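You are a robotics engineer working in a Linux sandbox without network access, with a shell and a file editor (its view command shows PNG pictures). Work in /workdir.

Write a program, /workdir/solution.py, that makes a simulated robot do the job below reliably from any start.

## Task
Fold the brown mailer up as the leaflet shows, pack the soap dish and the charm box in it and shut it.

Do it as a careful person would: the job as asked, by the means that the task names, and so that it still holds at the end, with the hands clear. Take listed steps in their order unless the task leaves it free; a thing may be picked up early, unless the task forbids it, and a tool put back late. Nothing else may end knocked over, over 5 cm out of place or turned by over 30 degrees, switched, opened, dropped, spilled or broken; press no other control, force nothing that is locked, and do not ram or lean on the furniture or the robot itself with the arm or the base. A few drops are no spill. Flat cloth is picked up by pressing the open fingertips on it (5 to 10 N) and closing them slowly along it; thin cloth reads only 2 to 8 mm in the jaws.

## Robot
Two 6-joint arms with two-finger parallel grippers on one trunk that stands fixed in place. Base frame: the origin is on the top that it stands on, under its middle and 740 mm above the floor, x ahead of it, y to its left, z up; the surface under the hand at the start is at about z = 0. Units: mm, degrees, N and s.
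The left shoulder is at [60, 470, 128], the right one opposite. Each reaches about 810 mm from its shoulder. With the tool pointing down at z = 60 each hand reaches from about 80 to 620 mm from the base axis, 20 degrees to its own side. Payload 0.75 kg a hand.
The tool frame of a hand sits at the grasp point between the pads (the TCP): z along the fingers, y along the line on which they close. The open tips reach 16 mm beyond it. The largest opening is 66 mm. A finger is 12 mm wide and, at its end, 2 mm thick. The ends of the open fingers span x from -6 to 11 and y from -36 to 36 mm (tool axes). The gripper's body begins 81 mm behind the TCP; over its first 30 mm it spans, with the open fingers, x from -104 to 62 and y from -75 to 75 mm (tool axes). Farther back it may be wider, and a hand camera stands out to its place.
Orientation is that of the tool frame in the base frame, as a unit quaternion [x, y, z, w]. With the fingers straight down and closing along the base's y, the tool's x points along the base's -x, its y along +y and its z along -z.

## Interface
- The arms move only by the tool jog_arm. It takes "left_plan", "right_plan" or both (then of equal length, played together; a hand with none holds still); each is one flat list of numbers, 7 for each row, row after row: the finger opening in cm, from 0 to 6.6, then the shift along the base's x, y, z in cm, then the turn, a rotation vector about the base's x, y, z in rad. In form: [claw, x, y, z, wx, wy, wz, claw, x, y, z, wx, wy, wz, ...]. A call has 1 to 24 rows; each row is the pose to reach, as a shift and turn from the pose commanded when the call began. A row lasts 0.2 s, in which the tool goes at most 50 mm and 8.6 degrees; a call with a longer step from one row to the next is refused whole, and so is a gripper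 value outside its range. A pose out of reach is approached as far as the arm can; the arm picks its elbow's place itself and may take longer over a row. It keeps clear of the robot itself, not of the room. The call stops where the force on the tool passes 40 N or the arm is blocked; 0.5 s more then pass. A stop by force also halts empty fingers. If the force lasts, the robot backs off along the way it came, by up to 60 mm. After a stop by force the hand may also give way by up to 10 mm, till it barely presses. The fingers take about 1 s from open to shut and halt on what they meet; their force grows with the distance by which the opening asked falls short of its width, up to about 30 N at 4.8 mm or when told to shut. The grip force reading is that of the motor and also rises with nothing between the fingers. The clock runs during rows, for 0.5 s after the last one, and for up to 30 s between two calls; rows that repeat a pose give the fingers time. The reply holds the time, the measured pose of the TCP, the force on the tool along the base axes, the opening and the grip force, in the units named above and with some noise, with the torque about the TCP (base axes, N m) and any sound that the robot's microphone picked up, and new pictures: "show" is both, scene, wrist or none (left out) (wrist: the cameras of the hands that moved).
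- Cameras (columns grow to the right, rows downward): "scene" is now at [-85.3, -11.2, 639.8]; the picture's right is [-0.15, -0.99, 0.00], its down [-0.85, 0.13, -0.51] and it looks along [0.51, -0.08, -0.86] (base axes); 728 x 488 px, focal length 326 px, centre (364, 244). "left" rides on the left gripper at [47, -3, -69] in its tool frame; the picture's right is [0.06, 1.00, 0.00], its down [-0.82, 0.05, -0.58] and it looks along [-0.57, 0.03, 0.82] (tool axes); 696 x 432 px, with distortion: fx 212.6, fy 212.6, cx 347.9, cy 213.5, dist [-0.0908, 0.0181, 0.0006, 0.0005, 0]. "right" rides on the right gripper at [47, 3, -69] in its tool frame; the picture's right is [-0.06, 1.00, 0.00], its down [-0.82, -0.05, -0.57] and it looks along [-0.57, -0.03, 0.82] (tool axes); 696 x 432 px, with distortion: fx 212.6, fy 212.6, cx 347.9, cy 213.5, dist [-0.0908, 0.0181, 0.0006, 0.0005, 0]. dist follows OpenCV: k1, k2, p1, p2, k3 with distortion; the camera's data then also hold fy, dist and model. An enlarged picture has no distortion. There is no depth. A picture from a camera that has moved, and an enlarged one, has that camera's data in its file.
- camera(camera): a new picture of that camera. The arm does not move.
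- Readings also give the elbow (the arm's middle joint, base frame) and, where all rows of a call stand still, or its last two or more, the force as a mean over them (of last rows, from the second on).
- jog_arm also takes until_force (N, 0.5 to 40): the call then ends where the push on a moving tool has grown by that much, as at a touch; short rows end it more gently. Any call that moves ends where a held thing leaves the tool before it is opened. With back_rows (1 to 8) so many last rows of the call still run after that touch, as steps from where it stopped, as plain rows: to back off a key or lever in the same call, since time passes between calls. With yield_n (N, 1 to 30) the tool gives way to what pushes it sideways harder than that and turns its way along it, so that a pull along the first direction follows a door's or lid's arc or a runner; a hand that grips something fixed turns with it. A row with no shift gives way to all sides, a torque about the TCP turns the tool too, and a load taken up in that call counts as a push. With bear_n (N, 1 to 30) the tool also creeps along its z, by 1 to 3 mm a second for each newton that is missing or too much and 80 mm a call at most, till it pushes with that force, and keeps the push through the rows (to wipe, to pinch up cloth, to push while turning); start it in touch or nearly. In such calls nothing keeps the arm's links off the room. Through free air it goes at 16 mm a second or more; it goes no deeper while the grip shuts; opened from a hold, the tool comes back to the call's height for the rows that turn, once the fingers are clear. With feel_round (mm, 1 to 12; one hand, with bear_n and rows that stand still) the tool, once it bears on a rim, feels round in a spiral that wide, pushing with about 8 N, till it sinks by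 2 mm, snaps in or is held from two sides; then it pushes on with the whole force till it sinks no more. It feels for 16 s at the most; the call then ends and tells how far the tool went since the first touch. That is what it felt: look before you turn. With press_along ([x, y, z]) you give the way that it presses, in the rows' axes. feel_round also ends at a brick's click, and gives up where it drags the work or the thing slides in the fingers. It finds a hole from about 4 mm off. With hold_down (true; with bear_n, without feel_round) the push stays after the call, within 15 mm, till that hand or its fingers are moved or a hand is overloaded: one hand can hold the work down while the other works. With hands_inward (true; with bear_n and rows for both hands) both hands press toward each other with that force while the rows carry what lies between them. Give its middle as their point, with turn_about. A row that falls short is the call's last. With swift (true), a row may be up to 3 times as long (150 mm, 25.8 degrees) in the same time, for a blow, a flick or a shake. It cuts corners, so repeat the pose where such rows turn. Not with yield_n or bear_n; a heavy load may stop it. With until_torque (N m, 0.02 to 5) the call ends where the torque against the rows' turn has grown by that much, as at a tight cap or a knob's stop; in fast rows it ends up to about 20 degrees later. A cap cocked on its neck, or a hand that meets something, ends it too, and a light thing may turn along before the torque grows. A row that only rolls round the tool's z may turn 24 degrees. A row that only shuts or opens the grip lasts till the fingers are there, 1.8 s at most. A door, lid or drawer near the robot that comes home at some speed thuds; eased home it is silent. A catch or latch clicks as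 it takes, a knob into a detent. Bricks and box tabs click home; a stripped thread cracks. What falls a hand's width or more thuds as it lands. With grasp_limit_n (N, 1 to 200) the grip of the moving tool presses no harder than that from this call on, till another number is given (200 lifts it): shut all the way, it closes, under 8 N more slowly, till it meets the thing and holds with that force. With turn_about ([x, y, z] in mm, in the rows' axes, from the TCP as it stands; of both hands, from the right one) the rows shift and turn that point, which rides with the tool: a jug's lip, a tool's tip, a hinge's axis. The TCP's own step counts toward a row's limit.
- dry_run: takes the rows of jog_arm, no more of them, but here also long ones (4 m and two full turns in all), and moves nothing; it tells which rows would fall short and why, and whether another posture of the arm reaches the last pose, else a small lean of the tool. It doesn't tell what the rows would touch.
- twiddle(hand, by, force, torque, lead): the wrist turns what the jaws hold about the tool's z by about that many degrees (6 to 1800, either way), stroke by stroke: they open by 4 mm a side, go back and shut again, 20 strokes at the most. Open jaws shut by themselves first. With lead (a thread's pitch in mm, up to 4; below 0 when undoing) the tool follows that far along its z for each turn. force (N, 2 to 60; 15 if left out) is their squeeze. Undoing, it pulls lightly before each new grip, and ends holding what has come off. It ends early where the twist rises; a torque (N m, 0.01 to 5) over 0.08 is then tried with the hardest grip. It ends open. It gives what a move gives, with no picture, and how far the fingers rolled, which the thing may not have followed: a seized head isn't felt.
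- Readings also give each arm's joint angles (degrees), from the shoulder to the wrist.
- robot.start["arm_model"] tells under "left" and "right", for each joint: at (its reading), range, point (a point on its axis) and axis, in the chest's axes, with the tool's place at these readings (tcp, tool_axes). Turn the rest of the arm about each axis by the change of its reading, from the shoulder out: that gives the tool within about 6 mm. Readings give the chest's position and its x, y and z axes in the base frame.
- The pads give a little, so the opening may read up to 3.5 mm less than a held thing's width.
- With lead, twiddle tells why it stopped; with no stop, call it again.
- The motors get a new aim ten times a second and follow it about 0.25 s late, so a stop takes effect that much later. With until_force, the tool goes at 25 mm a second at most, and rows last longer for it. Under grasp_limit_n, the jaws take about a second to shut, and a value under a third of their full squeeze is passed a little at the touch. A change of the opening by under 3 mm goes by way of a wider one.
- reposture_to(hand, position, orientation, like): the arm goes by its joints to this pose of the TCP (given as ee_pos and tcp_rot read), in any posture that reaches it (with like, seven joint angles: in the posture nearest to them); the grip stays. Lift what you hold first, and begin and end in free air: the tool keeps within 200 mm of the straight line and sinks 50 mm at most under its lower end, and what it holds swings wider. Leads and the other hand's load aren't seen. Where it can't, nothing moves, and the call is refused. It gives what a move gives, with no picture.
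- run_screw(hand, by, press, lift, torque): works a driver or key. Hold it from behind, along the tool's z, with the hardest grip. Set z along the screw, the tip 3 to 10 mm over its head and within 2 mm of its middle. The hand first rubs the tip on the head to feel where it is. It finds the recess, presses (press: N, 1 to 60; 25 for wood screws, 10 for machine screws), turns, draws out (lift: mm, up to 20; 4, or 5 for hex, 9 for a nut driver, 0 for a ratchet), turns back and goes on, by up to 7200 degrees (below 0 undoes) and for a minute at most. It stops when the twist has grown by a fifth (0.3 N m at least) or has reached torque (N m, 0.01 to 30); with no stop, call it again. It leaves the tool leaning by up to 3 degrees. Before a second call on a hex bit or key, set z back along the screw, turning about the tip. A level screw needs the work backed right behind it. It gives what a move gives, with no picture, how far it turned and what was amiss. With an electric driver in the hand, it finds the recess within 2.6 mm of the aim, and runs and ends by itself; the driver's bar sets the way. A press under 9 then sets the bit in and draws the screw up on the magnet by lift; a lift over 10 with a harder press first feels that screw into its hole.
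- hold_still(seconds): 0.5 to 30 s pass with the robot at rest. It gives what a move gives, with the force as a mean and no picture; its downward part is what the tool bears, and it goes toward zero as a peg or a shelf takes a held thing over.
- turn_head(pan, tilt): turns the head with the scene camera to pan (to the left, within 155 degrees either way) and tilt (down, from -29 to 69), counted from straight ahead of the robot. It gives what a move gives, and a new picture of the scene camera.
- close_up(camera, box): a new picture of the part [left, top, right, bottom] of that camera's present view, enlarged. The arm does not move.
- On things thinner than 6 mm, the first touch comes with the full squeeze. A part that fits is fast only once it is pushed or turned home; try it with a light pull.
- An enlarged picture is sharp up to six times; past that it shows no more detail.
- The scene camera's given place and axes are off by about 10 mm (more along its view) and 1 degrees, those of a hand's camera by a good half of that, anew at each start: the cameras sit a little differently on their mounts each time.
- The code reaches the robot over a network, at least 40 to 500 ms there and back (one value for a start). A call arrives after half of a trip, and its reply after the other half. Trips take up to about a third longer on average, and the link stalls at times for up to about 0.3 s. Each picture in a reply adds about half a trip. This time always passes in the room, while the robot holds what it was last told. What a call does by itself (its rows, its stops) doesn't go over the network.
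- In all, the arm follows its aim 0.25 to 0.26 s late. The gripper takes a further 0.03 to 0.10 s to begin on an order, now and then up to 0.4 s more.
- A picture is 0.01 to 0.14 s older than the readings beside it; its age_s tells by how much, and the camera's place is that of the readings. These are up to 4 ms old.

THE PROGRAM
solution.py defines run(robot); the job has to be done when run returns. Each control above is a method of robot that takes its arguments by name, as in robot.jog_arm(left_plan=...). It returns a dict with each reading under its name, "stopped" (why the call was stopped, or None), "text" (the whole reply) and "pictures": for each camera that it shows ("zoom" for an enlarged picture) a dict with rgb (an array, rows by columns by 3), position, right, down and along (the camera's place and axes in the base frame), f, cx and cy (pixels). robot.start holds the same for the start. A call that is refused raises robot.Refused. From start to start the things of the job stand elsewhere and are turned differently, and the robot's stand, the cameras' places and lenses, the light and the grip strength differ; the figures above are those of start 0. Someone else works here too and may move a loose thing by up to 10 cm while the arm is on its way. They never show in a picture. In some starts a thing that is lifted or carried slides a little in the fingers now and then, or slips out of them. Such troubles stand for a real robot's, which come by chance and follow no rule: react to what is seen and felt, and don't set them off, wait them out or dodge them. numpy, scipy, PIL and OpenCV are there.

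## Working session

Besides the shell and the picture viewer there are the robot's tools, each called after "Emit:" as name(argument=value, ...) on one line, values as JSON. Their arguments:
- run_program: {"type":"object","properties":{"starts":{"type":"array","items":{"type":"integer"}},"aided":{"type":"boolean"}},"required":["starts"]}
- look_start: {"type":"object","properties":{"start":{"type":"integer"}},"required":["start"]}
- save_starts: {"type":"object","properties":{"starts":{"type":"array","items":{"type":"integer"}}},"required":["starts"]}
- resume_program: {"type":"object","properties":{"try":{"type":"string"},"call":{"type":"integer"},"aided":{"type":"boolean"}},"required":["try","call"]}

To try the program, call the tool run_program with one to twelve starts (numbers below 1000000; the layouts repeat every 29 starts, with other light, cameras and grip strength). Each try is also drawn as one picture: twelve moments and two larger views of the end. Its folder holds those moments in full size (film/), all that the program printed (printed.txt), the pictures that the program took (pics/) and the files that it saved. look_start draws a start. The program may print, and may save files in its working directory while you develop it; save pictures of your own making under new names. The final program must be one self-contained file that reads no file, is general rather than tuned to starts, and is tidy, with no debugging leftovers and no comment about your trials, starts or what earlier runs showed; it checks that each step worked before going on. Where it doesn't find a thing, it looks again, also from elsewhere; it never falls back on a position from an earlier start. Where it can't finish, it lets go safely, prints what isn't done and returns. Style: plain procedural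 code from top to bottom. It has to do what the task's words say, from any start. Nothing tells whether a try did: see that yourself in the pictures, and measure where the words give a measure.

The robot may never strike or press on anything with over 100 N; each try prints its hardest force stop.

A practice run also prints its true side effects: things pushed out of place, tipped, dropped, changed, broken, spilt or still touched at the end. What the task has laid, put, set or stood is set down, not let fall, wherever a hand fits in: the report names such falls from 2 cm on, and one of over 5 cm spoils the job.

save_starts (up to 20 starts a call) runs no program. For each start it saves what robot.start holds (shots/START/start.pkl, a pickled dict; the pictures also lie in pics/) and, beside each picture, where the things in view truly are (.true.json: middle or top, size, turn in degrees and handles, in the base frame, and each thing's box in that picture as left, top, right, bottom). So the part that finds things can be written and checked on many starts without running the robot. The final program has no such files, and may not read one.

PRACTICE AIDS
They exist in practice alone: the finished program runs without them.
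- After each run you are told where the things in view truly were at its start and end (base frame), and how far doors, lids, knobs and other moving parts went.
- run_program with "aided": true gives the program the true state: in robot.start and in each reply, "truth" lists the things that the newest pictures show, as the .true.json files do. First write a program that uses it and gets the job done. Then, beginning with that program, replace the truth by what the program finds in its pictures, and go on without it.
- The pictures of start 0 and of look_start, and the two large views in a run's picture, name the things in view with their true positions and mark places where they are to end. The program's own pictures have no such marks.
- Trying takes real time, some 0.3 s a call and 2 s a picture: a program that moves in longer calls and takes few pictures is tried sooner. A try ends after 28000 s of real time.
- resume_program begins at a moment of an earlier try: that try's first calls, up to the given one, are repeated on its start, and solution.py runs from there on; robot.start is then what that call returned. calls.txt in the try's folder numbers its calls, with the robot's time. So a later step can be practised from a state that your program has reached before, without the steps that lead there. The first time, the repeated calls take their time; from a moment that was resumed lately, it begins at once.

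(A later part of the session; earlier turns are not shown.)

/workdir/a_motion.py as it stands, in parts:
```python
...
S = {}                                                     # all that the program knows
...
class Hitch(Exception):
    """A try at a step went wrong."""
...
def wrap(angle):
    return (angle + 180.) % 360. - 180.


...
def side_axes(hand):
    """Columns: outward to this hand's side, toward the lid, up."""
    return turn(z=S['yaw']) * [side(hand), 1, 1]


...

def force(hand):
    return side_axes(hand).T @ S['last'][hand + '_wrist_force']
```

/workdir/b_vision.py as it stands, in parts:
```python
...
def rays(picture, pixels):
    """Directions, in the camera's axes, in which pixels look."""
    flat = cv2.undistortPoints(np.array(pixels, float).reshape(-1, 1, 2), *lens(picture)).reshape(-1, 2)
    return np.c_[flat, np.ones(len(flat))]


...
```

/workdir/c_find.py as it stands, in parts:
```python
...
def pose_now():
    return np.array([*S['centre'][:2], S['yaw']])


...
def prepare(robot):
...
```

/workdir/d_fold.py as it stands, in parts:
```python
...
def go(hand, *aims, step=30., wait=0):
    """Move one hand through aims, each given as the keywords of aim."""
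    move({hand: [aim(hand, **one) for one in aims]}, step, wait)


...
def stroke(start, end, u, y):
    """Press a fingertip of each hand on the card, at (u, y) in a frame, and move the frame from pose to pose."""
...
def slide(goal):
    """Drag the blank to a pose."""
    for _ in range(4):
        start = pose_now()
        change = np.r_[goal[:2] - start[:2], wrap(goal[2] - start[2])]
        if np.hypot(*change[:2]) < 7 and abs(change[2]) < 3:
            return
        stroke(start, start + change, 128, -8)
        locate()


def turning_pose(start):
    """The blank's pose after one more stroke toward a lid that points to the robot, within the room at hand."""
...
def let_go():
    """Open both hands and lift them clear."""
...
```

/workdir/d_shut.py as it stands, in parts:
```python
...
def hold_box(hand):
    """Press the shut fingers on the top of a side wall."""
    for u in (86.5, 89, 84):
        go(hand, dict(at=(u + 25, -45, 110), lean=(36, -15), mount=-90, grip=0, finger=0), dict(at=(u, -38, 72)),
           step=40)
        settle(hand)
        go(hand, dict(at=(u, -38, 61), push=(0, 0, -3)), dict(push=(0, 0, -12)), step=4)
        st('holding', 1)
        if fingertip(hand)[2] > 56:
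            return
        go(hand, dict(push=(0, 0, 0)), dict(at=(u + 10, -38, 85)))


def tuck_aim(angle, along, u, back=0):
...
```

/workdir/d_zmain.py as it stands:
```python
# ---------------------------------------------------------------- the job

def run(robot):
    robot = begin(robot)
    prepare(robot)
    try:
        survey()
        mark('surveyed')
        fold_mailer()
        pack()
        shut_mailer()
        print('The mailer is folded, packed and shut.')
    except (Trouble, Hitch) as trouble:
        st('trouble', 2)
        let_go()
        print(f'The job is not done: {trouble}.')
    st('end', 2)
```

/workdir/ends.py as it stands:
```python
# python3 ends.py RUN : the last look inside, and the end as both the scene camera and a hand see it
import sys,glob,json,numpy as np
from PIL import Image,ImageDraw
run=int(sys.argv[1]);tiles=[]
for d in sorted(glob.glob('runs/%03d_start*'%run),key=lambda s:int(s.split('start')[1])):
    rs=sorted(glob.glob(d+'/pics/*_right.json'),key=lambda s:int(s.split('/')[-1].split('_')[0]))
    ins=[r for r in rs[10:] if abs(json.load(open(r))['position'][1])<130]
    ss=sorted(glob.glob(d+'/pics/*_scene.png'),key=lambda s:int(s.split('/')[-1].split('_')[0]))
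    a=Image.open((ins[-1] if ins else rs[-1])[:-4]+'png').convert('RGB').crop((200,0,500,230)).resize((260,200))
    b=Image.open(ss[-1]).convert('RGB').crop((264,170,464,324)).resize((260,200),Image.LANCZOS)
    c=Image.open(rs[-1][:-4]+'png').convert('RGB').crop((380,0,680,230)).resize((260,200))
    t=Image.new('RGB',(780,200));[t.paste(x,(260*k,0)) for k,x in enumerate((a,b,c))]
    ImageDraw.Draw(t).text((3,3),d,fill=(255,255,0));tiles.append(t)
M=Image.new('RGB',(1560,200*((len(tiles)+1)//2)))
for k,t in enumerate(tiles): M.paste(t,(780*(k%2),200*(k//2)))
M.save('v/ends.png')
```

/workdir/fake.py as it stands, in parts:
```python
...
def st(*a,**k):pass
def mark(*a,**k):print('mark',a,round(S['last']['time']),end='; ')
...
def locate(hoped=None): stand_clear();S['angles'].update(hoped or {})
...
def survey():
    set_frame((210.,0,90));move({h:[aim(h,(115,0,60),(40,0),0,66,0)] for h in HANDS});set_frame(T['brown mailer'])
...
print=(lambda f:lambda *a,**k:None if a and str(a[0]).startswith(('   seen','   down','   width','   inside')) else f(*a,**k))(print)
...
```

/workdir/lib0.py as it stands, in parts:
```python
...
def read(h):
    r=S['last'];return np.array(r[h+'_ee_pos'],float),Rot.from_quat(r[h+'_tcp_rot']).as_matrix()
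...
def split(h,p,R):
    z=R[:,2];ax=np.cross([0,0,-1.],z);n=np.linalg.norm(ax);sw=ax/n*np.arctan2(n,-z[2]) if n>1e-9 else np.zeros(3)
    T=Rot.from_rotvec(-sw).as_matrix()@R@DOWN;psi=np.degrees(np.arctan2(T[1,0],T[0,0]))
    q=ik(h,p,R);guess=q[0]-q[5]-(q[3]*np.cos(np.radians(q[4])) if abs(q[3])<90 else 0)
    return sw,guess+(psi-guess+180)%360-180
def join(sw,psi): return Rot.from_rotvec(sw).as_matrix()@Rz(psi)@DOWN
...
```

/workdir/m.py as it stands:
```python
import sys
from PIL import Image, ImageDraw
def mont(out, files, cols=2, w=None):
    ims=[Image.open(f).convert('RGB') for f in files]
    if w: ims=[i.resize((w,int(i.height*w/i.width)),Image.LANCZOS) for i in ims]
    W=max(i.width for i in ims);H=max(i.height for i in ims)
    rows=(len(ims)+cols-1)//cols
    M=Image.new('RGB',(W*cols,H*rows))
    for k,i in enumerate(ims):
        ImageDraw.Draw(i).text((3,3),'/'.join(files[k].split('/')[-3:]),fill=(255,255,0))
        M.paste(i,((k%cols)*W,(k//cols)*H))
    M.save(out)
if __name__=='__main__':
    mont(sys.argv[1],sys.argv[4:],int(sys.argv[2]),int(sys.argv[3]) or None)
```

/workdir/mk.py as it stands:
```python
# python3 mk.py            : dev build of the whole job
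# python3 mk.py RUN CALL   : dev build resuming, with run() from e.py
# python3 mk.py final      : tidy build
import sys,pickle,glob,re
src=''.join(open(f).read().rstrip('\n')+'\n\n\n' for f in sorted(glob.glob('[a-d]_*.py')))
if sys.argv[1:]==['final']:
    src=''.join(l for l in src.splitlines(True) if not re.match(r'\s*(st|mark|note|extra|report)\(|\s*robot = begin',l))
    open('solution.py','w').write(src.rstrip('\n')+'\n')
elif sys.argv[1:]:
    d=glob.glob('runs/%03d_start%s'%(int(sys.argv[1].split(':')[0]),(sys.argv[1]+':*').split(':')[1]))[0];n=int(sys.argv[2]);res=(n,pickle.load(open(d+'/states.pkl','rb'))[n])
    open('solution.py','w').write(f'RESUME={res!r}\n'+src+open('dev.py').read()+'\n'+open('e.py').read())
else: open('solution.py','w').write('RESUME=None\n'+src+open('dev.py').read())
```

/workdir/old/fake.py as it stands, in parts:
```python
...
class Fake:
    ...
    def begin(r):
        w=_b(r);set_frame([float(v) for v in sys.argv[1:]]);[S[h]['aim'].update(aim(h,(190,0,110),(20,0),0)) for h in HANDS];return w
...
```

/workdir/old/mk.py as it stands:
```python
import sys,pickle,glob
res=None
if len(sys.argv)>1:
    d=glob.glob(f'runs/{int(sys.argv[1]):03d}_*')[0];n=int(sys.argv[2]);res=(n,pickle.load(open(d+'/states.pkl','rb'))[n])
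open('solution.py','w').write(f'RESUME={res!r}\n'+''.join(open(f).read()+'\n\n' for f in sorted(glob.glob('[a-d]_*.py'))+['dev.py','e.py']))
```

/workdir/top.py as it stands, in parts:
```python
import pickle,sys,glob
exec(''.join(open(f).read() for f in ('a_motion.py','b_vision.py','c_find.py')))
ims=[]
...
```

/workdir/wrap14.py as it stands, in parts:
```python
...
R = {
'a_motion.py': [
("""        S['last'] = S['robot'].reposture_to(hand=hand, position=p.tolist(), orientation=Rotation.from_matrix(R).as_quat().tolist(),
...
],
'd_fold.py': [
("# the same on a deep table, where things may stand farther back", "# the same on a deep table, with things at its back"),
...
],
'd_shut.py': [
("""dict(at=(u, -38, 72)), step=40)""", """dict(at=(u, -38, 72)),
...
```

```bash
cd /workdir && python3 ends.py 105; cat > lastp.py <<'EOF'
# python3 lastp.py DIR : lists pictures in order
import sys,glob
fs=sorted(glob.glob(sys.argv[1]+'/pics/*.png'),key=lambda s:int(s.split('/')[-1].split('_')[0]))
print(' '.join(f.split('/')[-1][:-4] for f in fs[-int(sys.argv[2]):]))
EOF
python3 lastp.py runs/104_start116 40; python3 lastp.py runs/105_start130 40
```

```text
429_scene 430_left 431_right 432_scene 433_scene 485_scene 486_left 487_right 488_scene 490_right 505_scene 506_left 507_right 509_right 511_scene 513_right 519_right 536_scene 537_left 538_right 540_right 542_scene 544_left 561_scene 562_left 563_right 565_right 582_scene 583_left 584_right 586_right 605_scene 606_left 607_right 623_scene 624_left 625_right 666_scene 667_left 668_right
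255_scene 316_scene 317_left 318_right 319_scene 320_scene 376_scene 377_left 378_right 379_scene 381_left 396_scene 397_left 398_right 400_right 402_scene 404_left 423_scene 424_left 425_right 427_right 429_scene 431_right 447_scene 448_left 449_right 451_right 468_scene 469_left 470_right 472_right 491_scene 492_left 493_right 508_scene 509_left 510_right 549_scene 550_left 551_right
```

View /workdir/v/ends.png

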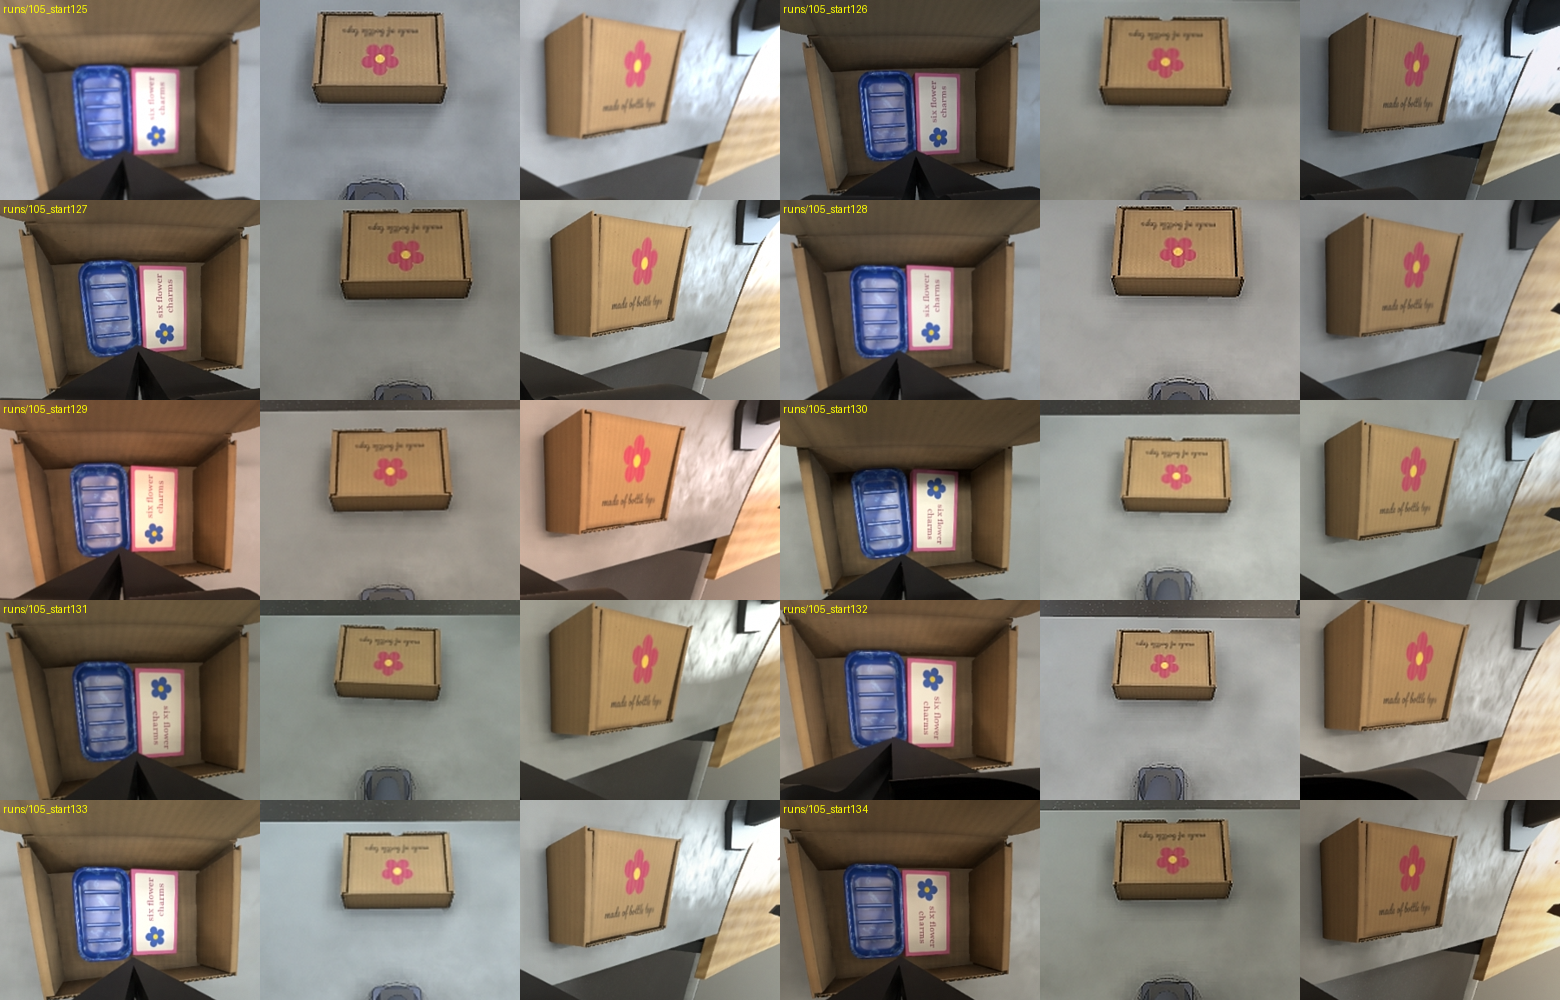

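```bash
cd /workdir && python3 m.py v/a.png 3 520 runs/104_start116/pics/{488_scene,490_right,511_scene}.png runs/105_start130/pics/{379_scene,381_left,402_scene}.png; sed -n '334,356p' runs/105_start130/calls.txt | tr '\n' ';'
```

```text
334 718.9 s jog_arm;335 719.3 s camera;336 719.9 s camera;337 720.5 s camera;338 723.7 s camera;339 726.6 s jog_arm;340 727.0 s camera;341 730.1 s jog_arm;342 731.4 s jog_arm;343 732.7 s jog_arm;344 734.6 s jog_arm;345 735.7 s jog_arm;346 737.8 s jog_arm;347 738.9 s jog_arm;348 741.2 s jog_arm;349 743.5 s jog_arm;350 746.7 s jog_arm;351 748.8 s jog_arm;352 750.5 s jog_arm;353 751.6 s reposture_to;354 752.7 s reposture_to;355 753.1 s camera;356 753.8 s camera;
```

View /workdir/v/a.png

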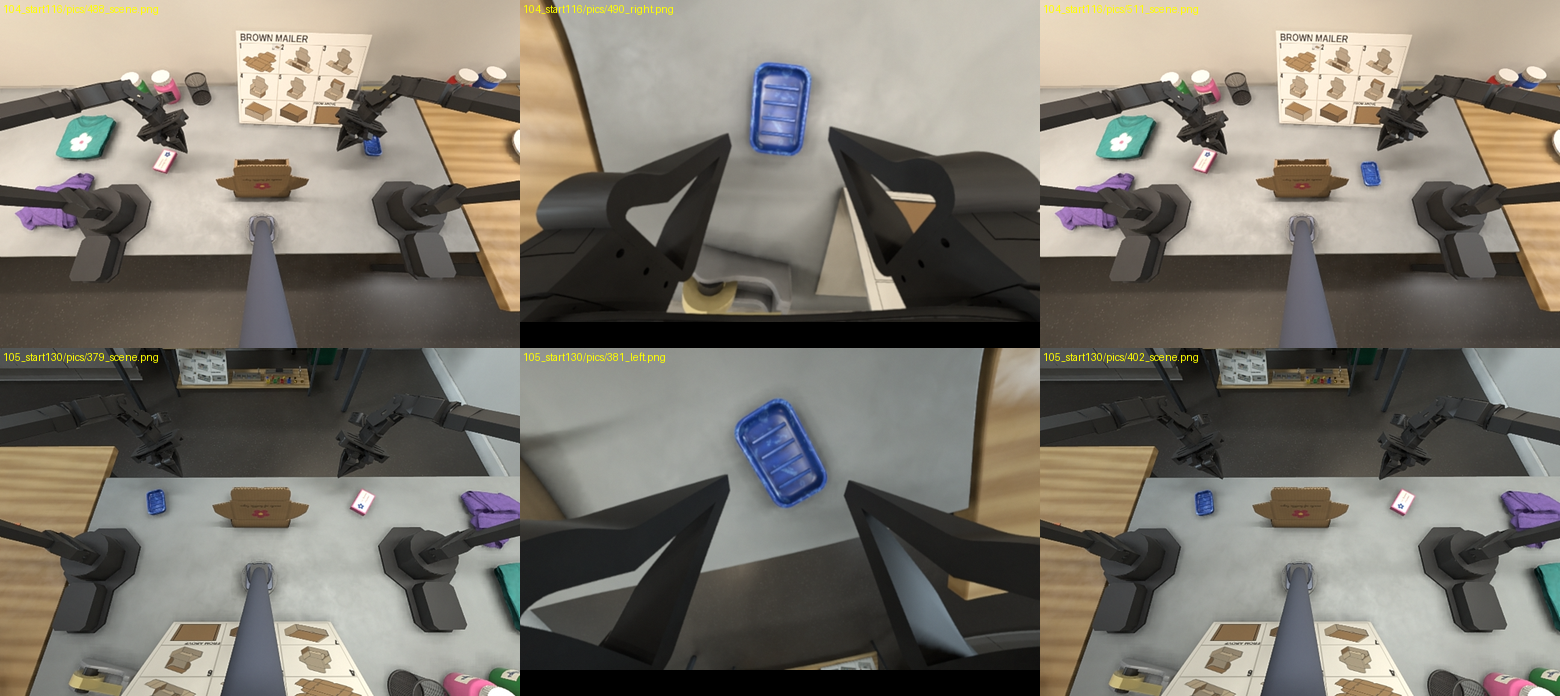

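```bash
cd /workdir && cat > ed14.py <<'EOF'
def rep(f, a, b):
    s = open(f).read(); assert s.count(a) == 1, (f, a); open(f, 'w').write(s.replace(a, b))
rep('b_vision.py', '''    flat = cv2.undistortPoints(''', '''    if len(pixels) == 0:
        return np.zeros((0, 3))
    flat = cv2.undistortPoints(''')
rep('d_shut.py', '''        go(hand, dict(push=(0, 0, 0)), dict(at=(u + 10, -38, 85)))
''', '''        go(hand, dict(push=(0, 0, 0)), dict(at=(u + 10, -38, 85)))
    raise Hitch('the fingers found no hold on the side wall')
''')
rep('d_fold.py', '''        stroke(start, start + change, 128, -8)
        locate()
''', '''        stroke(start, start + change, 128, -8)
        locate()
    if np.hypot(*(goal - pose_now())[:2]) > 35 or abs(wrap(goal[2] - S['yaw'])) > 12:
        raise Hitch('the mailer did not slide along')
''')
open('d_zmain.py', 'w').write('''# ---------------------------------------------------------------- the job

def run(robot):
    robot = begin(robot)
    to_do = ['folding the mailer', 'packing the soap dish and the charm box', 'shutting the mailer']
    prepare(robot)
    try:
        survey()
        mark('surveyed')
        for stage in fold_mailer, pack, shut_mailer:
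            stage()
            to_do.pop(0)
        print('The mailer is folded, packed and shut.')
    except (Trouble, Hitch, robot.Refused) as trouble:
        st('trouble', 2)
        let_go()
        print(f'Stopped, since {trouble}. Not done: {", ".join(to_do)}.')
    st('end', 2)
''')
EOF
python3 ed14.py && grep -h "holding" runs/10[13]_start*/log.txt | cut -c1-60 | awk '{print $1,$2,$3,$4,$5,$6}' | head -40; for d in runs/10[13]_start*; do echo -n "$(grep -c ' holding' $d/log.txt) "; done; echo; python3 mk.py && timeout 500 python3 fake.py 7 2>&1 | tail -3 | cut -c1-300
```

```text
394 holding l[ 84.8 -36. 63.6]
414 holding l[ 87.3 -37.1 61.6]
422 holding l[ 85.8 -38.3 62.2]
414 holding l[ 86. -38.9 62.3]
413 holding l[ 85.5 -37.6 63.9]
423 holding l[ 85.1 -37.2 63.2]
411 holding l[ 84.6 -39.7 63.4]
494 holding l[ 87. -36.5 61.3]
529 holding l[ 85.2 -38.1 63.2]
434 holding l[ 87.1 -38. 61.8]
415 holding l[ 87. -37.1 63.3]
433 holding l[ 85.3 -37.1 63.2]
418 holding l[ 85.1 -37.3 63.4]
434 holding l[ 85.4 -38.3 64.5]
437 holding l[ 85.9 -39. 62.5]
407 holding l[ 85.9 -37.9 63.2]
401 holding l[ 85.7 -36.9 62.5]
427 holding l[ 85.2 -37.3 63.3]
445 holding l[ 85.9 -39.5 63.2]
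427 holding l[ 85.1 -38.9 63.3]
1 1 1 0 1 1 1 1 1 1 1 1 1 0 1 1 1 1 1 1 1 1 
mark ('turn the mailer round',) 11; mark ('clear the way',) 26; mark ('front gripped',) 63; mark ('raise the front wall',) 92; mark ('gripped',) 143; mark ('raise the back wall',) 187; mark ('slide the mailer within reach',) 198; mark ('fold the ears in',) 249; mark ('fold the ears in',) 300; mark (
time 761.7999999999969
{('post', 'f', 'hold'): 40, ('post', 'f', 'close_on_card'): 40, ('post', 'f', 'scoop'): 40}
```

```bash
cd /workdir && for d in runs/10[13]_start*; do awk -v d=$d '/ slid /{n++} /^MARK/{if(n)printf "%s ",n; n=0} END{print " "d}' $d/log.txt; done | awk '{printf "%s | ",$0}' | sed 's/runs\///g'; echo; python3 mk.py final && python3 -m py_compile solution.py && cp solution.py old/c14/solution_B.py && tail -18 solution.py && python3 - <<'EOF'
import ast,re
src=open('/workdir/solution.py').read();t=ast.parse(src)
names={n.id for n in ast.walk(t) if isinstance(n,ast.Name) and isinstance(n.ctx,ast.Load)}
for n in t.body:
    if isinstance(n,(ast.FunctionDef,ast.ClassDef)) and n.name not in names: print('unused def',n.name)
    if isinstance(n,ast.Assign):
        for x in ast.walk(n.targets[0]):
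            if isinstance(x,ast.Name) and x.id not in names: print('unused const',x.id)
for f in ast.walk(t):
    if isinstance(f,ast.FunctionDef):
        st={n.id for n in ast.walk(f) if isinstance(n,ast.Name) and isinstance(n.ctx,ast.Store)}|{a.arg for a in f.args.args}
        ld={n.id for n in ast.walk(f) if isinstance(n,ast.Name) and isinstance(n.ctx,ast.Load)}
        if st-ld-{'_'}: print(f.name,st-ld-{'_'})
import builtins
defined={n.id for n in ast.walk(t) if isinstance(n,ast.Name) and isinstance(n.ctx,ast.Store)}|{n.name for n in ast.walk(t) if isinstance(n,(ast.FunctionDef,ast.ClassDef,ast.ExceptHandler))}|{n.arg for n in ast.walk(t) if isinstance(n,ast.arg)}|{(a.asname or a.name) for n in ast.walk(t) if isinstance(n,(ast.Import,ast.ImportFrom)) for a in n.names}|set(dir(builtins))
print('undefined',names-defined)
EOF
```

```text
2 2  101_start31 | 2 1 2  101_start33 | 3 1 2  101_start34 | 2 2  101_start36 | 2 2  101_start37 | 2 2  101_start38 | 2 1 2  101_start39 | 2 1 2  101_start42 | 6 2 2 2  101_start58 | 4 2 2 2  101_start64 | 2 2  103_start36 | 2 2  103_start38 | 1 1 2  103_start51 | 3 2  103_start52 | 2 2  103_start54 | 2 2  103_start56 | 2 2  103_start57 | 2 2  103_start69 | 2 2  103_start76 | 2 1 2  103_start77 | 1 1 1  103_start78 | 2 2  103_start79 | 
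            break
    raise Trouble('the lid could not be shut')


# ---------------------------------------------------------------- the job

def run(robot):
    to_do = ['folding the mailer', 'packing the soap dish and the charm box', 'shutting the mailer']
    prepare(robot)
    try:
        survey()
        for stage in fold_mailer, pack, shut_mailer:
            stage()
            to_do.pop(0)
        print('The mailer is folded, packed and shut.')
    except (Trouble, Hitch, robot.Refused) as trouble:
        let_go()
        print(f'Stopped, since {trouble}. Not done: {", ".join(to_do)}.')
unused def force
unused def run
undefined set()
```

```bash
cd /workdir && python3 - <<'EOF'
s=open('a_motion.py').read()
a='''

def force(hand):
    return side_axes(hand).T @ S['last'][hand + '_wrist_force']
'''
assert s.count(a)==1
open('a_motion.py','w').write(s.replace(a,''))
open('dev.py','a').write("def force(hand): return side_axes(hand).T @ S['last'][hand + '_wrist_force']\n")
EOF
python3 mk.py && timeout 500 python3 fake.py 2>&1 | tail -3 | rev | cut -c1-80 | rev; python3 mk.py final && python3 -m py_compile solution.py && cp solution.py old/c14/solution_B.py; diff old/c14/solution_A.py solution.py | grep -c '^[<>]'
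```

```text
20
bash: rev: command not found
bash: rev: command not found
```

Emit:
run_program(starts=[135,136,137,138,140,141,142,143,144,145])

```text
start 135: the program ran to its end; ended at 887 s after 457 calls; force stops 0; side effects: none; picture: runs/106_start135/film.png
truly, at the start (base frame, mm): brown mailer middle [227.0, -28.0, 2.0], turned 72.0 degrees; soap dish middle [124.0, 200.0, 9.0], turned -4.0 degrees; brown mailer inside top [223.0, -27.0, 3.0], turned 72.0 degrees; charm box middle [77.0, -281.0, 9.0], turned -82.0 degrees; brown mailer right front ear middle [341.0, 51.0, 2.0], turned to -0.0 degrees (shut 90.0, open 0.0); brown mailer right wall top middle [273.0, 116.0, 2.0], turned to 0.0 degrees (shut 90.0, open 0.0); brown mailer right outer wall middle [263.0, 84.0, 2.0], turned to -0.0 degrees (shut 90.0, open 0.0); brown mailer right inner wall middle [283.0, 146.0, 2.0], turned to 0.0 degrees (shut 90.0, open 0.0); brown mailer left front ear middle [275.0, -159.0, 2.0], turned to -0.0 degrees (shut 90.0, open 0.0); brown mailer front wall middle [309.0, -54.0, 2.0], turned to 0.0 degrees (shut 90.0, open 0.0); brown mailer right back ear middle [180.0, 102.0, 2.0], turned to 0.0 degrees (shut 90.0, open 0.0); brown mailer left wall top middle [181.0, -172.0, 2.0], turned to 0.0 degrees (shut 90.0, open 0.0); brown mailer left inner wall middle [172.0, -203.0, 2.0], turned to 0.0 degrees (shut 90.0, open 0.0); brown mailer left outer wall middle [191.0, -141.0, 2.0], turned to -0.0 degrees (shut 90.0, open 0.0); brown mailer back wall middle [145.0, -2.0, 2.0], turned to -0.0 degrees (shut 90.0, open 0.0); brown mailer right lid wing middle [94.0, 118.0, 2.0], turned to 0.0 degrees (shut 90.0, open 0.0)
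truly, at the end (base frame, mm): brown mailer middle [231.0, -1.0, 2.0], turned 90.0 degrees; brown mailer left wall top middle [231.0, -86.0, 61.0], turned to 85.9 degrees (shut 90.0, open 0.0); brown mailer right wall top middle [231.0, 84.0, 61.0], turned to 85.0 degrees (shut 90.0, open 0.0); brown mailer left outer wall middle [231.0, -89.0, 31.0], turned to 89.5 degrees (shut 90.0, open 0.0); brown mailer left inner wall middle [231.0, -82.0, 32.0], turned to 93.4 degrees (shut 90.0, open 0.0); brown mailer right outer wall middle [231.0, 88.0, 31.0], turned to 89.5 degrees (shut 90.0, open 0.0); brown mailer left lid wing middle [228.0, -73.0, 37.0], turned to 102.0 degrees (shut 90.0, open 0.0); brown mailer right inner wall middle [231.0, 80.0, 32.0], turned to 94.3 degrees (shut 90.0, open 0.0); brown mailer right lid wing middle [228.0, 72.0, 37.0], turned to 101.7 degrees (shut 90.0, open 0.0); brown mailer lid middle [228.0, -1.0, 58.0], turned to 93.3 degrees (shut 90.0, open 0.0); brown mailer front wall middle [287.0, -1.0, 31.0], turned to 90.8 degrees (shut 90.0, open 0.0); brown mailer tuck flap middle [283.0, -1.0, 30.0], turned to 86.1 degrees (shut 90.0, open 0.0); brown mailer back wall middle [174.0, -1.0, 31.0], turned to 89.2 degrees (shut 90.0, open 0.0)
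truly, parts that move: brown mailer right front ear turns from 90 (shut) to 0 (open) degrees: -0 at the start, -30.9 to 156.9 on the way, 89.5 at the end; brown mailer right wall top turns from 90 (shut) to 0 (open) degrees: 0 at the start, 0 to 98.1 on the way, 85 at the end; brown mailer right outer wall turns from 90 (shut) to 0 (open) degrees: -0 at the start, -0 to 90.5 on the way, 89.5 at the end; brown mailer right inner wall turns from 90 (shut) to 0 (open) degrees: 0 at the start, 0 to 109.7 on the way, 94.3 at the end; brown mailer left front ear turns from 90 (shut) to 0 (open) degrees: -0 at the start, -30.9 to 149 on the way, 89.5 at the end; brown mailer front wall turns from 90 (shut) to 0 (open) degrees: 0 at the start, 0 to 149.3 on the way, 90.8 at the end; brown mailer right back ear turns from 90 (shut) to 0 (open) degrees: 0 at the start, -25.8 to 142.7 on the way, 89.5 at the end; brown mailer left wall top turns from 90 (shut) to 0 (open) degrees: 0 at the start, 0 to 91.3 on the way, 85.9 at the end
The mailer is folded, packed and shut.

start 136: the program ran to its end; ended at 810 s after 451 calls; force stops 0; side effects: none; picture: runs/106_start136/film.png
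truly, at the start (base frame, mm): brown mailer middle [222.0, 25.0, 2.0], turned 105.0 degrees; soap dish middle [24.0, 261.0, 9.0], turned -27.0 degrees; brown mailer inside top [218.0, 24.0, 3.0], turned 105.0 degrees; charm box middle [76.0, -277.0, 9.0], turned -158.0 degrees; brown mailer left front ear middle [333.0, -59.0, 2.0], turned to -0.0 degrees (shut 90.0, open 0.0); brown mailer left wall top middle [262.0, -121.0, 2.0], turned to 0.0 degrees (shut 90.0, open 0.0); brown mailer left outer wall middle [253.0, -89.0, 2.0], turned to -0.0 degrees (shut 90.0, open 0.0); brown mailer left inner wall middle [270.0, -152.0, 2.0], turned to 0.0 degrees (shut 90.0, open 0.0); brown mailer front wall middle [305.0, 47.0, 2.0], turned to 0.0 degrees (shut 90.0, open 0.0); brown mailer left back ear middle [169.0, -103.0, 2.0], turned to 0.0 degrees (shut 90.0, open 0.0); brown mailer right front ear middle [275.0, 153.0, 2.0], turned to -0.0 degrees (shut 90.0, open 0.0); brown mailer right wall top middle [183.0, 170.0, 2.0], turned to 0.0 degrees (shut 90.0, open 0.0); brown mailer right outer wall middle [191.0, 139.0, 2.0], turned to -0.0 degrees (shut 90.0, open 0.0); brown mailer right inner wall middle [174.0, 202.0, 2.0], turned to 0.0 degrees (shut 90.0, open 0.0); brown mailer back wall middle [139.0, 2.0, 2.0], turned to -0.0 degrees (shut 90.0, open 0.0); brown mailer left lid wing middle [83.0, -115.0, 2.0], turned to 0.0 degrees (shut 90.0, open 0.0)
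truly, at the end (base frame, mm): brown mailer left wall top middle [230.0, -97.0, 61.0], turned to 85.4 degrees (shut 90.0, open 0.0); brown mailer right wall top middle [230.0, 74.0, 61.0], turned to 84.7 degrees (shut 90.0, open 0.0); brown mailer left outer wall middle [230.0, -100.0, 31.0], turned to 89.5 degrees (shut 90.0, open 0.0); brown mailer left inner wall middle [230.0, -93.0, 32.0], turned to 93.9 degrees (shut 90.0, open 0.0); brown mailer right outer wall middle [230.0, 77.0, 31.0], turned to 89.5 degrees (shut 90.0, open 0.0); brown mailer left lid wing middle [230.0, -87.0, 37.0], turned to 93.9 degrees (shut 90.0, open 0.0); brown mailer right inner wall middle [230.0, 70.0, 32.0], turned to 94.6 degrees (shut 90.0, open 0.0); brown mailer right lid wing middle [230.0, 63.0, 37.0], turned to 96.6 degrees (shut 90.0, open 0.0); brown mailer lid middle [230.0, -12.0, 58.0], turned to 91.1 degrees (shut 90.0, open 0.0); brown mailer front wall middle [287.0, -12.0, 31.0], turned to 89.1 degrees (shut 90.0, open 0.0); brown mailer back wall middle [174.0, -12.0, 31.0], turned to 91.3 degrees (shut 90.0, open 0.0)
truly, parts that move: brown mailer left front ear turns from 90 (shut) to 0 (open) degrees: -0 at the start, -30.2 to 149.2 on the way, 89.5 at the end; brown mailer left wall top turns from 90 (shut) to 0 (open) degrees: 0 at the start, 0 to 90.9 on the way, 85.4 at the end; brown mailer left outer wall turns from 90 (shut) to 0 (open) degrees: -0 at the start, -0 to 90.4 on the way, 89.5 at the end; brown mailer left inner wall turns from 90 (shut) to 0 (open) degrees: 0 at the start, 0 to 110.3 on the way, 93.9 at the end; brown mailer front wall turns from 90 (shut) to 0 (open) degrees: 0 at the start, 0 to 149.2 on the way, 89.1 at the end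; brown mailer left back ear turns from 90 (shut) to 0 (open) degrees: 0 at the start, -22.6 to 142.7 on the way, 89.5 at the end; brown mailer right front ear turns from 90 (shut) to 0 (open) degrees: -0 at the start, -30.2 to 152.2 on the way, 89.5 at the end; brown mailer right wall top turns from 90 (shut) to 0 (open) degrees: 0 at the start, 0 to 98.1 on the way, 84.7 at the end
The mailer is folded, packed and shut.

start 137: the program ran to its end; ended at 859 s after 444 calls; force stops 0; side effects: none; picture: runs/106_start137/film.png
truly, at the start (base frame, mm): brown mailer middle [184.0, -60.0, 2.0], turned 93.0 degrees; soap dish middle [159.0, 315.0, 9.0], turned -133.0 degrees; brown mailer inside top [180.0, -60.0, 3.0], turned 93.0 degrees; charm box middle [254.0, -395.0, 9.0], turned 120.0 degrees; brown mailer right front ear middle [263.0, 54.0, 2.0], turned to -0.0 degrees (shut 90.0, open 0.0); brown mailer front wall middle [270.0, -56.0, 2.0], turned to 0.0 degrees (shut 90.0, open 0.0); brown mailer right outer wall middle [178.0, 58.0, 2.0], turned to -0.0 degrees (shut 90.0, open 0.0); brown mailer right wall top middle [176.0, 90.0, 2.0], turned to 0.0 degrees (shut 90.0, open 0.0); brown mailer right inner wall middle [175.0, 123.0, 2.0], turned to 0.0 degrees (shut 90.0, open 0.0); brown mailer left front ear middle [275.0, -165.0, 2.0], turned to -0.0 degrees (shut 90.0, open 0.0); brown mailer right back ear middle [94.0, 45.0, 2.0], turned to 0.0 degrees (shut 90.0, open 0.0); brown mailer left inner wall middle [194.0, -243.0, 2.0], turned to 0.0 degrees (shut 90.0, open 0.0); brown mailer back wall middle [98.0, -65.0, 2.0], turned to -0.0 degrees (shut 90.0, open 0.0); brown mailer left wall top middle [192.0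, -211.0, 2.0], turned to 0.0 degrees (shut 90.0, open 0.0); brown mailer left outer wall middle [191.0, -178.0, 2.0], turned to -0.0 degrees (shut 90.0, open 0.0); brown mailer right lid wing middle [8.0, 29.0, 2.0], turned to 0.0 degrees (shut 90.0, open 0.0)
truly, at the end (base frame, mm): brown mailer middle [224.0, -1.0, 2.0], turned 86.0 degrees; brown mailer left wall top middle [218.0, -86.0, 61.0], turned to 86.2 degrees (shut 90.0, open 0.0); brown mailer right wall top middle [229.0, 84.0, 61.0], turned to 85.9 degrees (shut 90.0, open 0.0); brown mailer right front ear middle [261.0, 82.0, 30.0], turned to 89.5 degrees (shut 90.0, open 0.0); brown mailer left outer wall middle [218.0, -89.0, 31.0], turned to 89.5 degrees (shut 90.0, open 0.0); brown mailer right outer wall middle [229.0, 87.0, 31.0], turned to 89.5 degrees (shut 90.0, open 0.0); brown mailer left inner wall middle [218.0, -82.0, 32.0], turned to 93.1 degrees (shut 90.0, open 0.0); brown mailer right inner wall middle [229.0, 80.0, 32.0], turned to 93.4 degrees (shut 90.0, open 0.0); brown mailer left lid wing middle [216.0, -74.0, 37.0], turned to 98.7 degrees (shut 90.0, open 0.0); brown mailer right lid wing middle [225.0, 73.0, 37.0], turned to 98.4 degrees (shut 90.0, open 0.0); brown mailer lid middle [220.0, -1.0, 58.0], turned to 93.9 degrees (shut 90.0, open 0.0); brown mailer front wall middle [280.0, -5.0, 31.0], turned to 89.7 degrees (shut 90.0, open 0.0); brown mailer tuck flap middle [276.0, -4.0, 30.0], turned to 85.4 degrees (shut 90.0, open 0.0); brown mailer back wall middle [166.0, 3.0, 31.0], turned to 88.5 degrees (shut 90.0, open 0.0)
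truly, parts that move: brown mailer right front ear turns from 90 (shut) to 0 (open) degrees: -0 at the start, -31.9 to 152.6 on the way, 89.5 at the end; brown mailer front wall turns from 90 (shut) to 0 (open) degrees: 0 at the start, 0 to 149.5 on the way, 89.7 at the end; brown mailer right outer wall turns from 90 (shut) to 0 (open) degrees: -0 at the start, -0 to 90.5 on the way, 89.5 at the end; brown mailer right wall top turns from 90 (shut) to 0 (open) degrees: 0 at the start, 0 to 97.9 on the way, 85.9 at the end; brown mailer right inner wall turns from 90 (shut) to 0 (open) degrees: 0 at the start, 0 to 108.9 on the way, 93.4 at the end; brown mailer left front ear turns from 90 (shut) to 0 (open) degrees: -0 at the start, -31.9 to 153.1 on the way, 89.5 at the end; brown mailer right back ear turns from 90 (shut) to 0 (open) degrees: 0 at the start, -21.6 to 146.9 on the way, 89.5 at the end; brown mailer left inner wall turns from 90 (shut) to 0 (open) degrees: 0 at the start, 0 to 109 on the way, 93.1 at the end
The mailer is folded, packed and shut.

start 138: the program ran to its end; ended at 834 s after 441 calls; force stops 0; side effects: none; picture: runs/106_start138/film.png
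truly, at the start (base frame, mm): brown mailer middle [238.0, -16.0, 2.0], turned 79.0 degrees; soap dish middle [270.0, 337.0, 9.0], turned 162.0 degrees; brown mailer inside top [234.0, -15.0, 3.0], turned 79.0 degrees; charm box middle [94.0, -293.0, 9.0], turned 88.0 degrees; brown mailer left front ear middle [300.0, -141.0, 2.0], turned to -0.0 degrees (shut 90.0, open 0.0); brown mailer right front ear middle [343.0, 75.0, 2.0], turned to -0.0 degrees (shut 90.0, open 0.0); brown mailer right inner wall middle [274.0, 163.0, 2.0], turned to 0.0 degrees (shut 90.0, open 0.0); brown mailer right wall top middle [268.0, 132.0, 2.0], turned to 0.0 degrees (shut 90.0, open 0.0); brown mailer right outer wall middle [262.0, 99.0, 2.0], turned to -0.0 degrees (shut 90.0, open 0.0); brown mailer front wall middle [322.0, -33.0, 2.0], turned to 0.0 degrees (shut 90.0, open 0.0); brown mailer left outer wall middle [215.0, -132.0, 2.0], turned to -0.0 degrees (shut 90.0, open 0.0); brown mailer left wall top middle [209.0, -164.0, 2.0], turned to 0.0 degrees (shut 90.0, open 0.0); brown mailer left inner wall middle [202.0, -196.0, 2.0], turned to 0.0 degrees (shut 90.0, open 0.0); brown mailer right back ear middle [177.0, 108.0, 2.0], turned to 0.0 degrees (shut 90.0, open 0.0); brown mailer left back ear middle [134.0, -107.0, 2.0], turned to 0.0 degrees (shut 90.0, open 0.0); brown mailer back wall middle [154.0, 1.0, 2.0], turned to -0.0 degrees (shut 90.0, open 0.0)
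truly, at the end (base frame, mm): brown mailer middle [230.0, 4.0, 2.0], turned 91.0 degrees; brown mailer right wall top middle [229.0, 90.0, 61.0], turned to 86.0 degrees (shut 90.0, open 0.0); brown mailer left wall top middle [232.0, -81.0, 61.0], turned to 85.7 degrees (shut 90.0, open 0.0); brown mailer left front ear middle [264.0, -80.0, 30.0], turned to 89.5 degrees (shut 90.0, open 0.0); brown mailer right front ear middle [260.0, 90.0, 30.0], turned to 89.5 degrees (shut 90.0, open 0.0); brown mailer right outer wall middle [229.0, 93.0, 31.0], turned to 89.5 degrees (shut 90.0, open 0.0); brown mailer left outer wall middle [232.0, -84.0, 31.0], turned to 89.5 degrees (shut 90.0, open 0.0); brown mailer right inner wall middle [229.0, 86.0, 32.0], turned to 93.3 degrees (shut 90.0, open 0.0); brown mailer left inner wall middle [232.0, -77.0, 32.0], turned to 93.6 degrees (shut 90.0, open 0.0); brown mailer left lid wing middle [228.0, -70.0, 37.0], turned to 95.8 degrees (shut 90.0, open 0.0); brown mailer right lid wing middle [225.0, 78.0, 37.0], turned to 98.4 degrees (shut 90.0, open 0.0); brown mailer lid middle [226.0, 4.0, 58.0], turned to 94.9 degrees (shut 90.0, open 0.0); brown mailer front wall middle [287.0, 6.0, 31.0], turned to 89.5 degrees (shut 90.0, open 0.0); brown mailer tuck flap middle [282.0, 6.0, 30.0], turned to 84.2 degrees (shut 90.0, open 0.0); brown mailer back wall middle [173.0, 3.0, 31.0], turned to 87.4 degrees (shut 90.0, open 0.0)
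truly, parts that move: brown mailer left front ear turns from 90 (shut) to 0 (open) degrees: -0 at the start, -29.7 to 152.9 on the way, 89.5 at the end; brown mailer right front ear turns from 90 (shut) to 0 (open) degrees: -0 at the start, -29.7 to 153.8 on the way, 89.5 at the end; brown mailer right inner wall turns from 90 (shut) to 0 (open) degrees: 0 at the start, 0 to 110.1 on the way, 93.3 at the end; brown mailer right wall top turns from 90 (shut) to 0 (open) degrees: 0 at the start, 0 to 98 on the way, 86 at the end; brown mailer right outer wall turns from 90 (shut) to 0 (open) degrees: -0 at the start, -0 to 90.5 on the way, 89.5 at the end; brown mailer front wall turns from 90 (shut) to 0 (open) degrees: 0 at the start, 0 to 149 on the way, 89.5 at the end; brown mailer left outer wall turns from 90 (shut) to 0 (open) degrees: -0 at the start, -0 to 90.4 on the way, 89.5 at the end; brown mailer left wall top turns from 90 (shut) to 0 (open) degrees: 0 at the start, 0 to 91.3 on the way, 85.7 at the end
The mailer is folded, packed and shut.

start 140: the program ran to its end; ended at 927 s after 490 calls; force stops 0; side effects: none; picture: runs/106_start140/film.png
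truly, at the start (base frame, mm): brown mailer middle [176.0, -53.0, 2.0], turned 60.0 degrees; soap dish middle [216.0, 256.0, 9.0], turned -120.0 degrees; brown mailer inside top [172.0, -51.0, 3.0], turned 60.0 degrees; charm box middle [260.0, -347.0, 9.0], turned 125.0 degrees; brown mailer right front ear middle [304.0, -1.0, 2.0], turned to -0.0 degrees (shut 90.0, open 0.0); brown mailer right inner wall middle [267.0, 105.0, 2.0], turned to 0.0 degrees (shut 90.0, open 0.0); brown mailer right wall top middle [251.0, 77.0, 2.0], turned to 0.0 degrees (shut 90.0, open 0.0); brown mailer right outer wall middle [234.0, 49.0, 2.0], turned to -0.0 degrees (shut 90.0, open 0.0); brown mailer left front ear middle [194.0, -191.0, 2.0], turned to -0.0 degrees (shut 90.0, open 0.0); brown mailer front wall middle [250.0, -96.0, 2.0], turned to 0.0 degrees (shut 90.0, open 0.0); brown mailer right back ear middle [157.0, 84.0, 2.0], turned to 0.0 degrees (shut 90.0, open 0.0); brown mailer left outer wall middle [117.0, -156.0, 2.0], turned to -0.0 degrees (shut 90.0, open 0.0); brown mailer left wall top middle [100.0, -184.0, 2.0], turned to 0.0 degrees (shut 90.0, open 0.0); brown mailer back wall middle [101.0, -10.0, 2.0], turned to -0.0 degrees (shut 90.0, open 0.0); brown mailer left inner wall middle [84.0, -212.0, 2.0], turned to 0.0 degrees (shut 90.0, open 0.0); brown mailer right lid wing middle [76.0, 118.0, 2.0], turned to 0.0 degrees (shut 90.0, open 0.0)
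truly, at the end (base frame, mm): brown mailer middle [247.0, -9.0, 2.0], turned 90.0 degrees; brown mailer left wall top middle [248.0, -94.0, 61.0], turned to 85.4 degrees (shut 90.0, open 0.0); brown mailer right wall top middle [246.0, 77.0, 61.0], turned to 84.9 degrees (shut 90.0, open 0.0); brown mailer left outer wall middle [248.0, -97.0, 31.0], turned to 89.5 degrees (shut 90.0, open 0.0); brown mailer left inner wall middle [248.0, -90.0, 32.0], turned to 93.9 degrees (shut 90.0, open 0.0); brown mailer right outer wall middle [246.0, 80.0, 31.0], turned to 89.5 degrees (shut 90.0, open 0.0); brown mailer left lid wing middle [247.0, -82.0, 37.0], turned to 98.3 degrees (shut 90.0, open 0.0); brown mailer right inner wall middle [246.0, 73.0, 32.0], turned to 94.4 degrees (shut 90.0, open 0.0); brown mailer right lid wing middle [245.0, 64.0, 37.0], turned to 100.5 degrees (shut 90.0, open 0.0); brown mailer lid middle [246.0, -9.0, 58.0], turned to 91.8 degrees (shut 90.0, open 0.0); brown mailer front wall middle [304.0, -8.0, 31.0], turned to 88.4 degrees (shut 90.0, open 0.0); brown mailer back wall middle [191.0, -9.0, 31.0], turned to 90.7 degrees (shut 90.0, open 0.0)
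truly, parts that move: brown mailer right front ear turns from 90 (shut) to 0 (open) degrees: -0 at the start, -29.8 to 150.8 on the way, 89.5 at the end; brown mailer right inner wall turns from 90 (shut) to 0 (open) degrees: 0 at the start, 0 to 110.9 on the way, 94.4 at the end; brown mailer right wall top turns from 90 (shut) to 0 (open) degrees: 0 at the start, 0 to 98 on the way, 84.9 at the end; brown mailer right outer wall turns from 90 (shut) to 0 (open) degrees: -0 at the start, -0 to 90.4 on the way, 89.5 at the end; brown mailer left front ear turns from 90 (shut) to 0 (open) degrees: -0 at the start, -29.8 to 151.5 on the way, 89.5 at the end; brown mailer front wall turns from 90 (shut) to 0 (open) degrees: 0 at the start, 0 to 149.1 on the way, 88.4 at the end; brown mailer right back ear turns from 90 (shut) to 0 (open) degrees: 0 at the start, -24.8 to 143.9 on the way, 89.5 at the end; brown mailer left outer wall turns from 90 (shut) to 0 (open) degrees: -0 at the start, -0 to 90.4 on the way, 89.5 at the end
A step has to be done again: a flap could not be gripped.
The mailer is folded, packed and shut.

start 141: the program ran to its end; ended at 968 s after 469 calls; force stops 0; side effects: none; picture: runs/106_start141/film.png
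truly, at the start (base frame, mm): brown mailer middle [168.0, 59.0, 2.0], turned 103.0 degrees; soap dish middle [276.0, 314.0, 9.0], turned -45.0 degrees; brown mailer inside top [164.0, 58.0, 3.0], turned 103.0 degrees; charm box middle [253.0, -292.0, 9.0], turned 150.0 degrees; brown mailer left front ear middle [275.0, -29.0, 2.0], turned to -0.0 degrees (shut 90.0, open 0.0); brown mailer left outer wall middle [194.0, -56.0, 2.0], turned to -0.0 degrees (shut 90.0, open 0.0); brown mailer left wall top middle [202.0, -88.0, 2.0], turned to 0.0 degrees (shut 90.0, open 0.0); brown mailer left inner wall middle [209.0, -119.0, 2.0], turned to 0.0 degrees (shut 90.0, open 0.0); brown mailer front wall middle [251.0, 78.0, 2.0], turned to 0.0 degrees (shut 90.0, open 0.0); brown mailer left back ear middle [110.0, -67.0, 2.0], turned to 0.0 degrees (shut 90.0, open 0.0); brown mailer back wall middle [84.0, 40.0, 2.0], turned to -0.0 degrees (shut 90.0, open 0.0); brown mailer right front ear middle [226.0, 185.0, 2.0], turned to -0.0 degrees (shut 90.0, open 0.0); brown mailer right outer wall middle [141.0, 174.0, 2.0], turned to -0.0 degrees (shut 90.0, open 0.0); brown mailer left lid wing middle [23.0, -75.0, 2.0], turned to 0.0 degrees (shut 90.0, open 0.0); brown mailer right wall top middle [134.0, 206.0, 2.0], turned to 0.0 degrees (shut 90.0, open 0.0); brown mailer right inner wall middle [127.0, 238.0, 2.0], turned to 0.0 degrees (shut 90.0, open 0.0)
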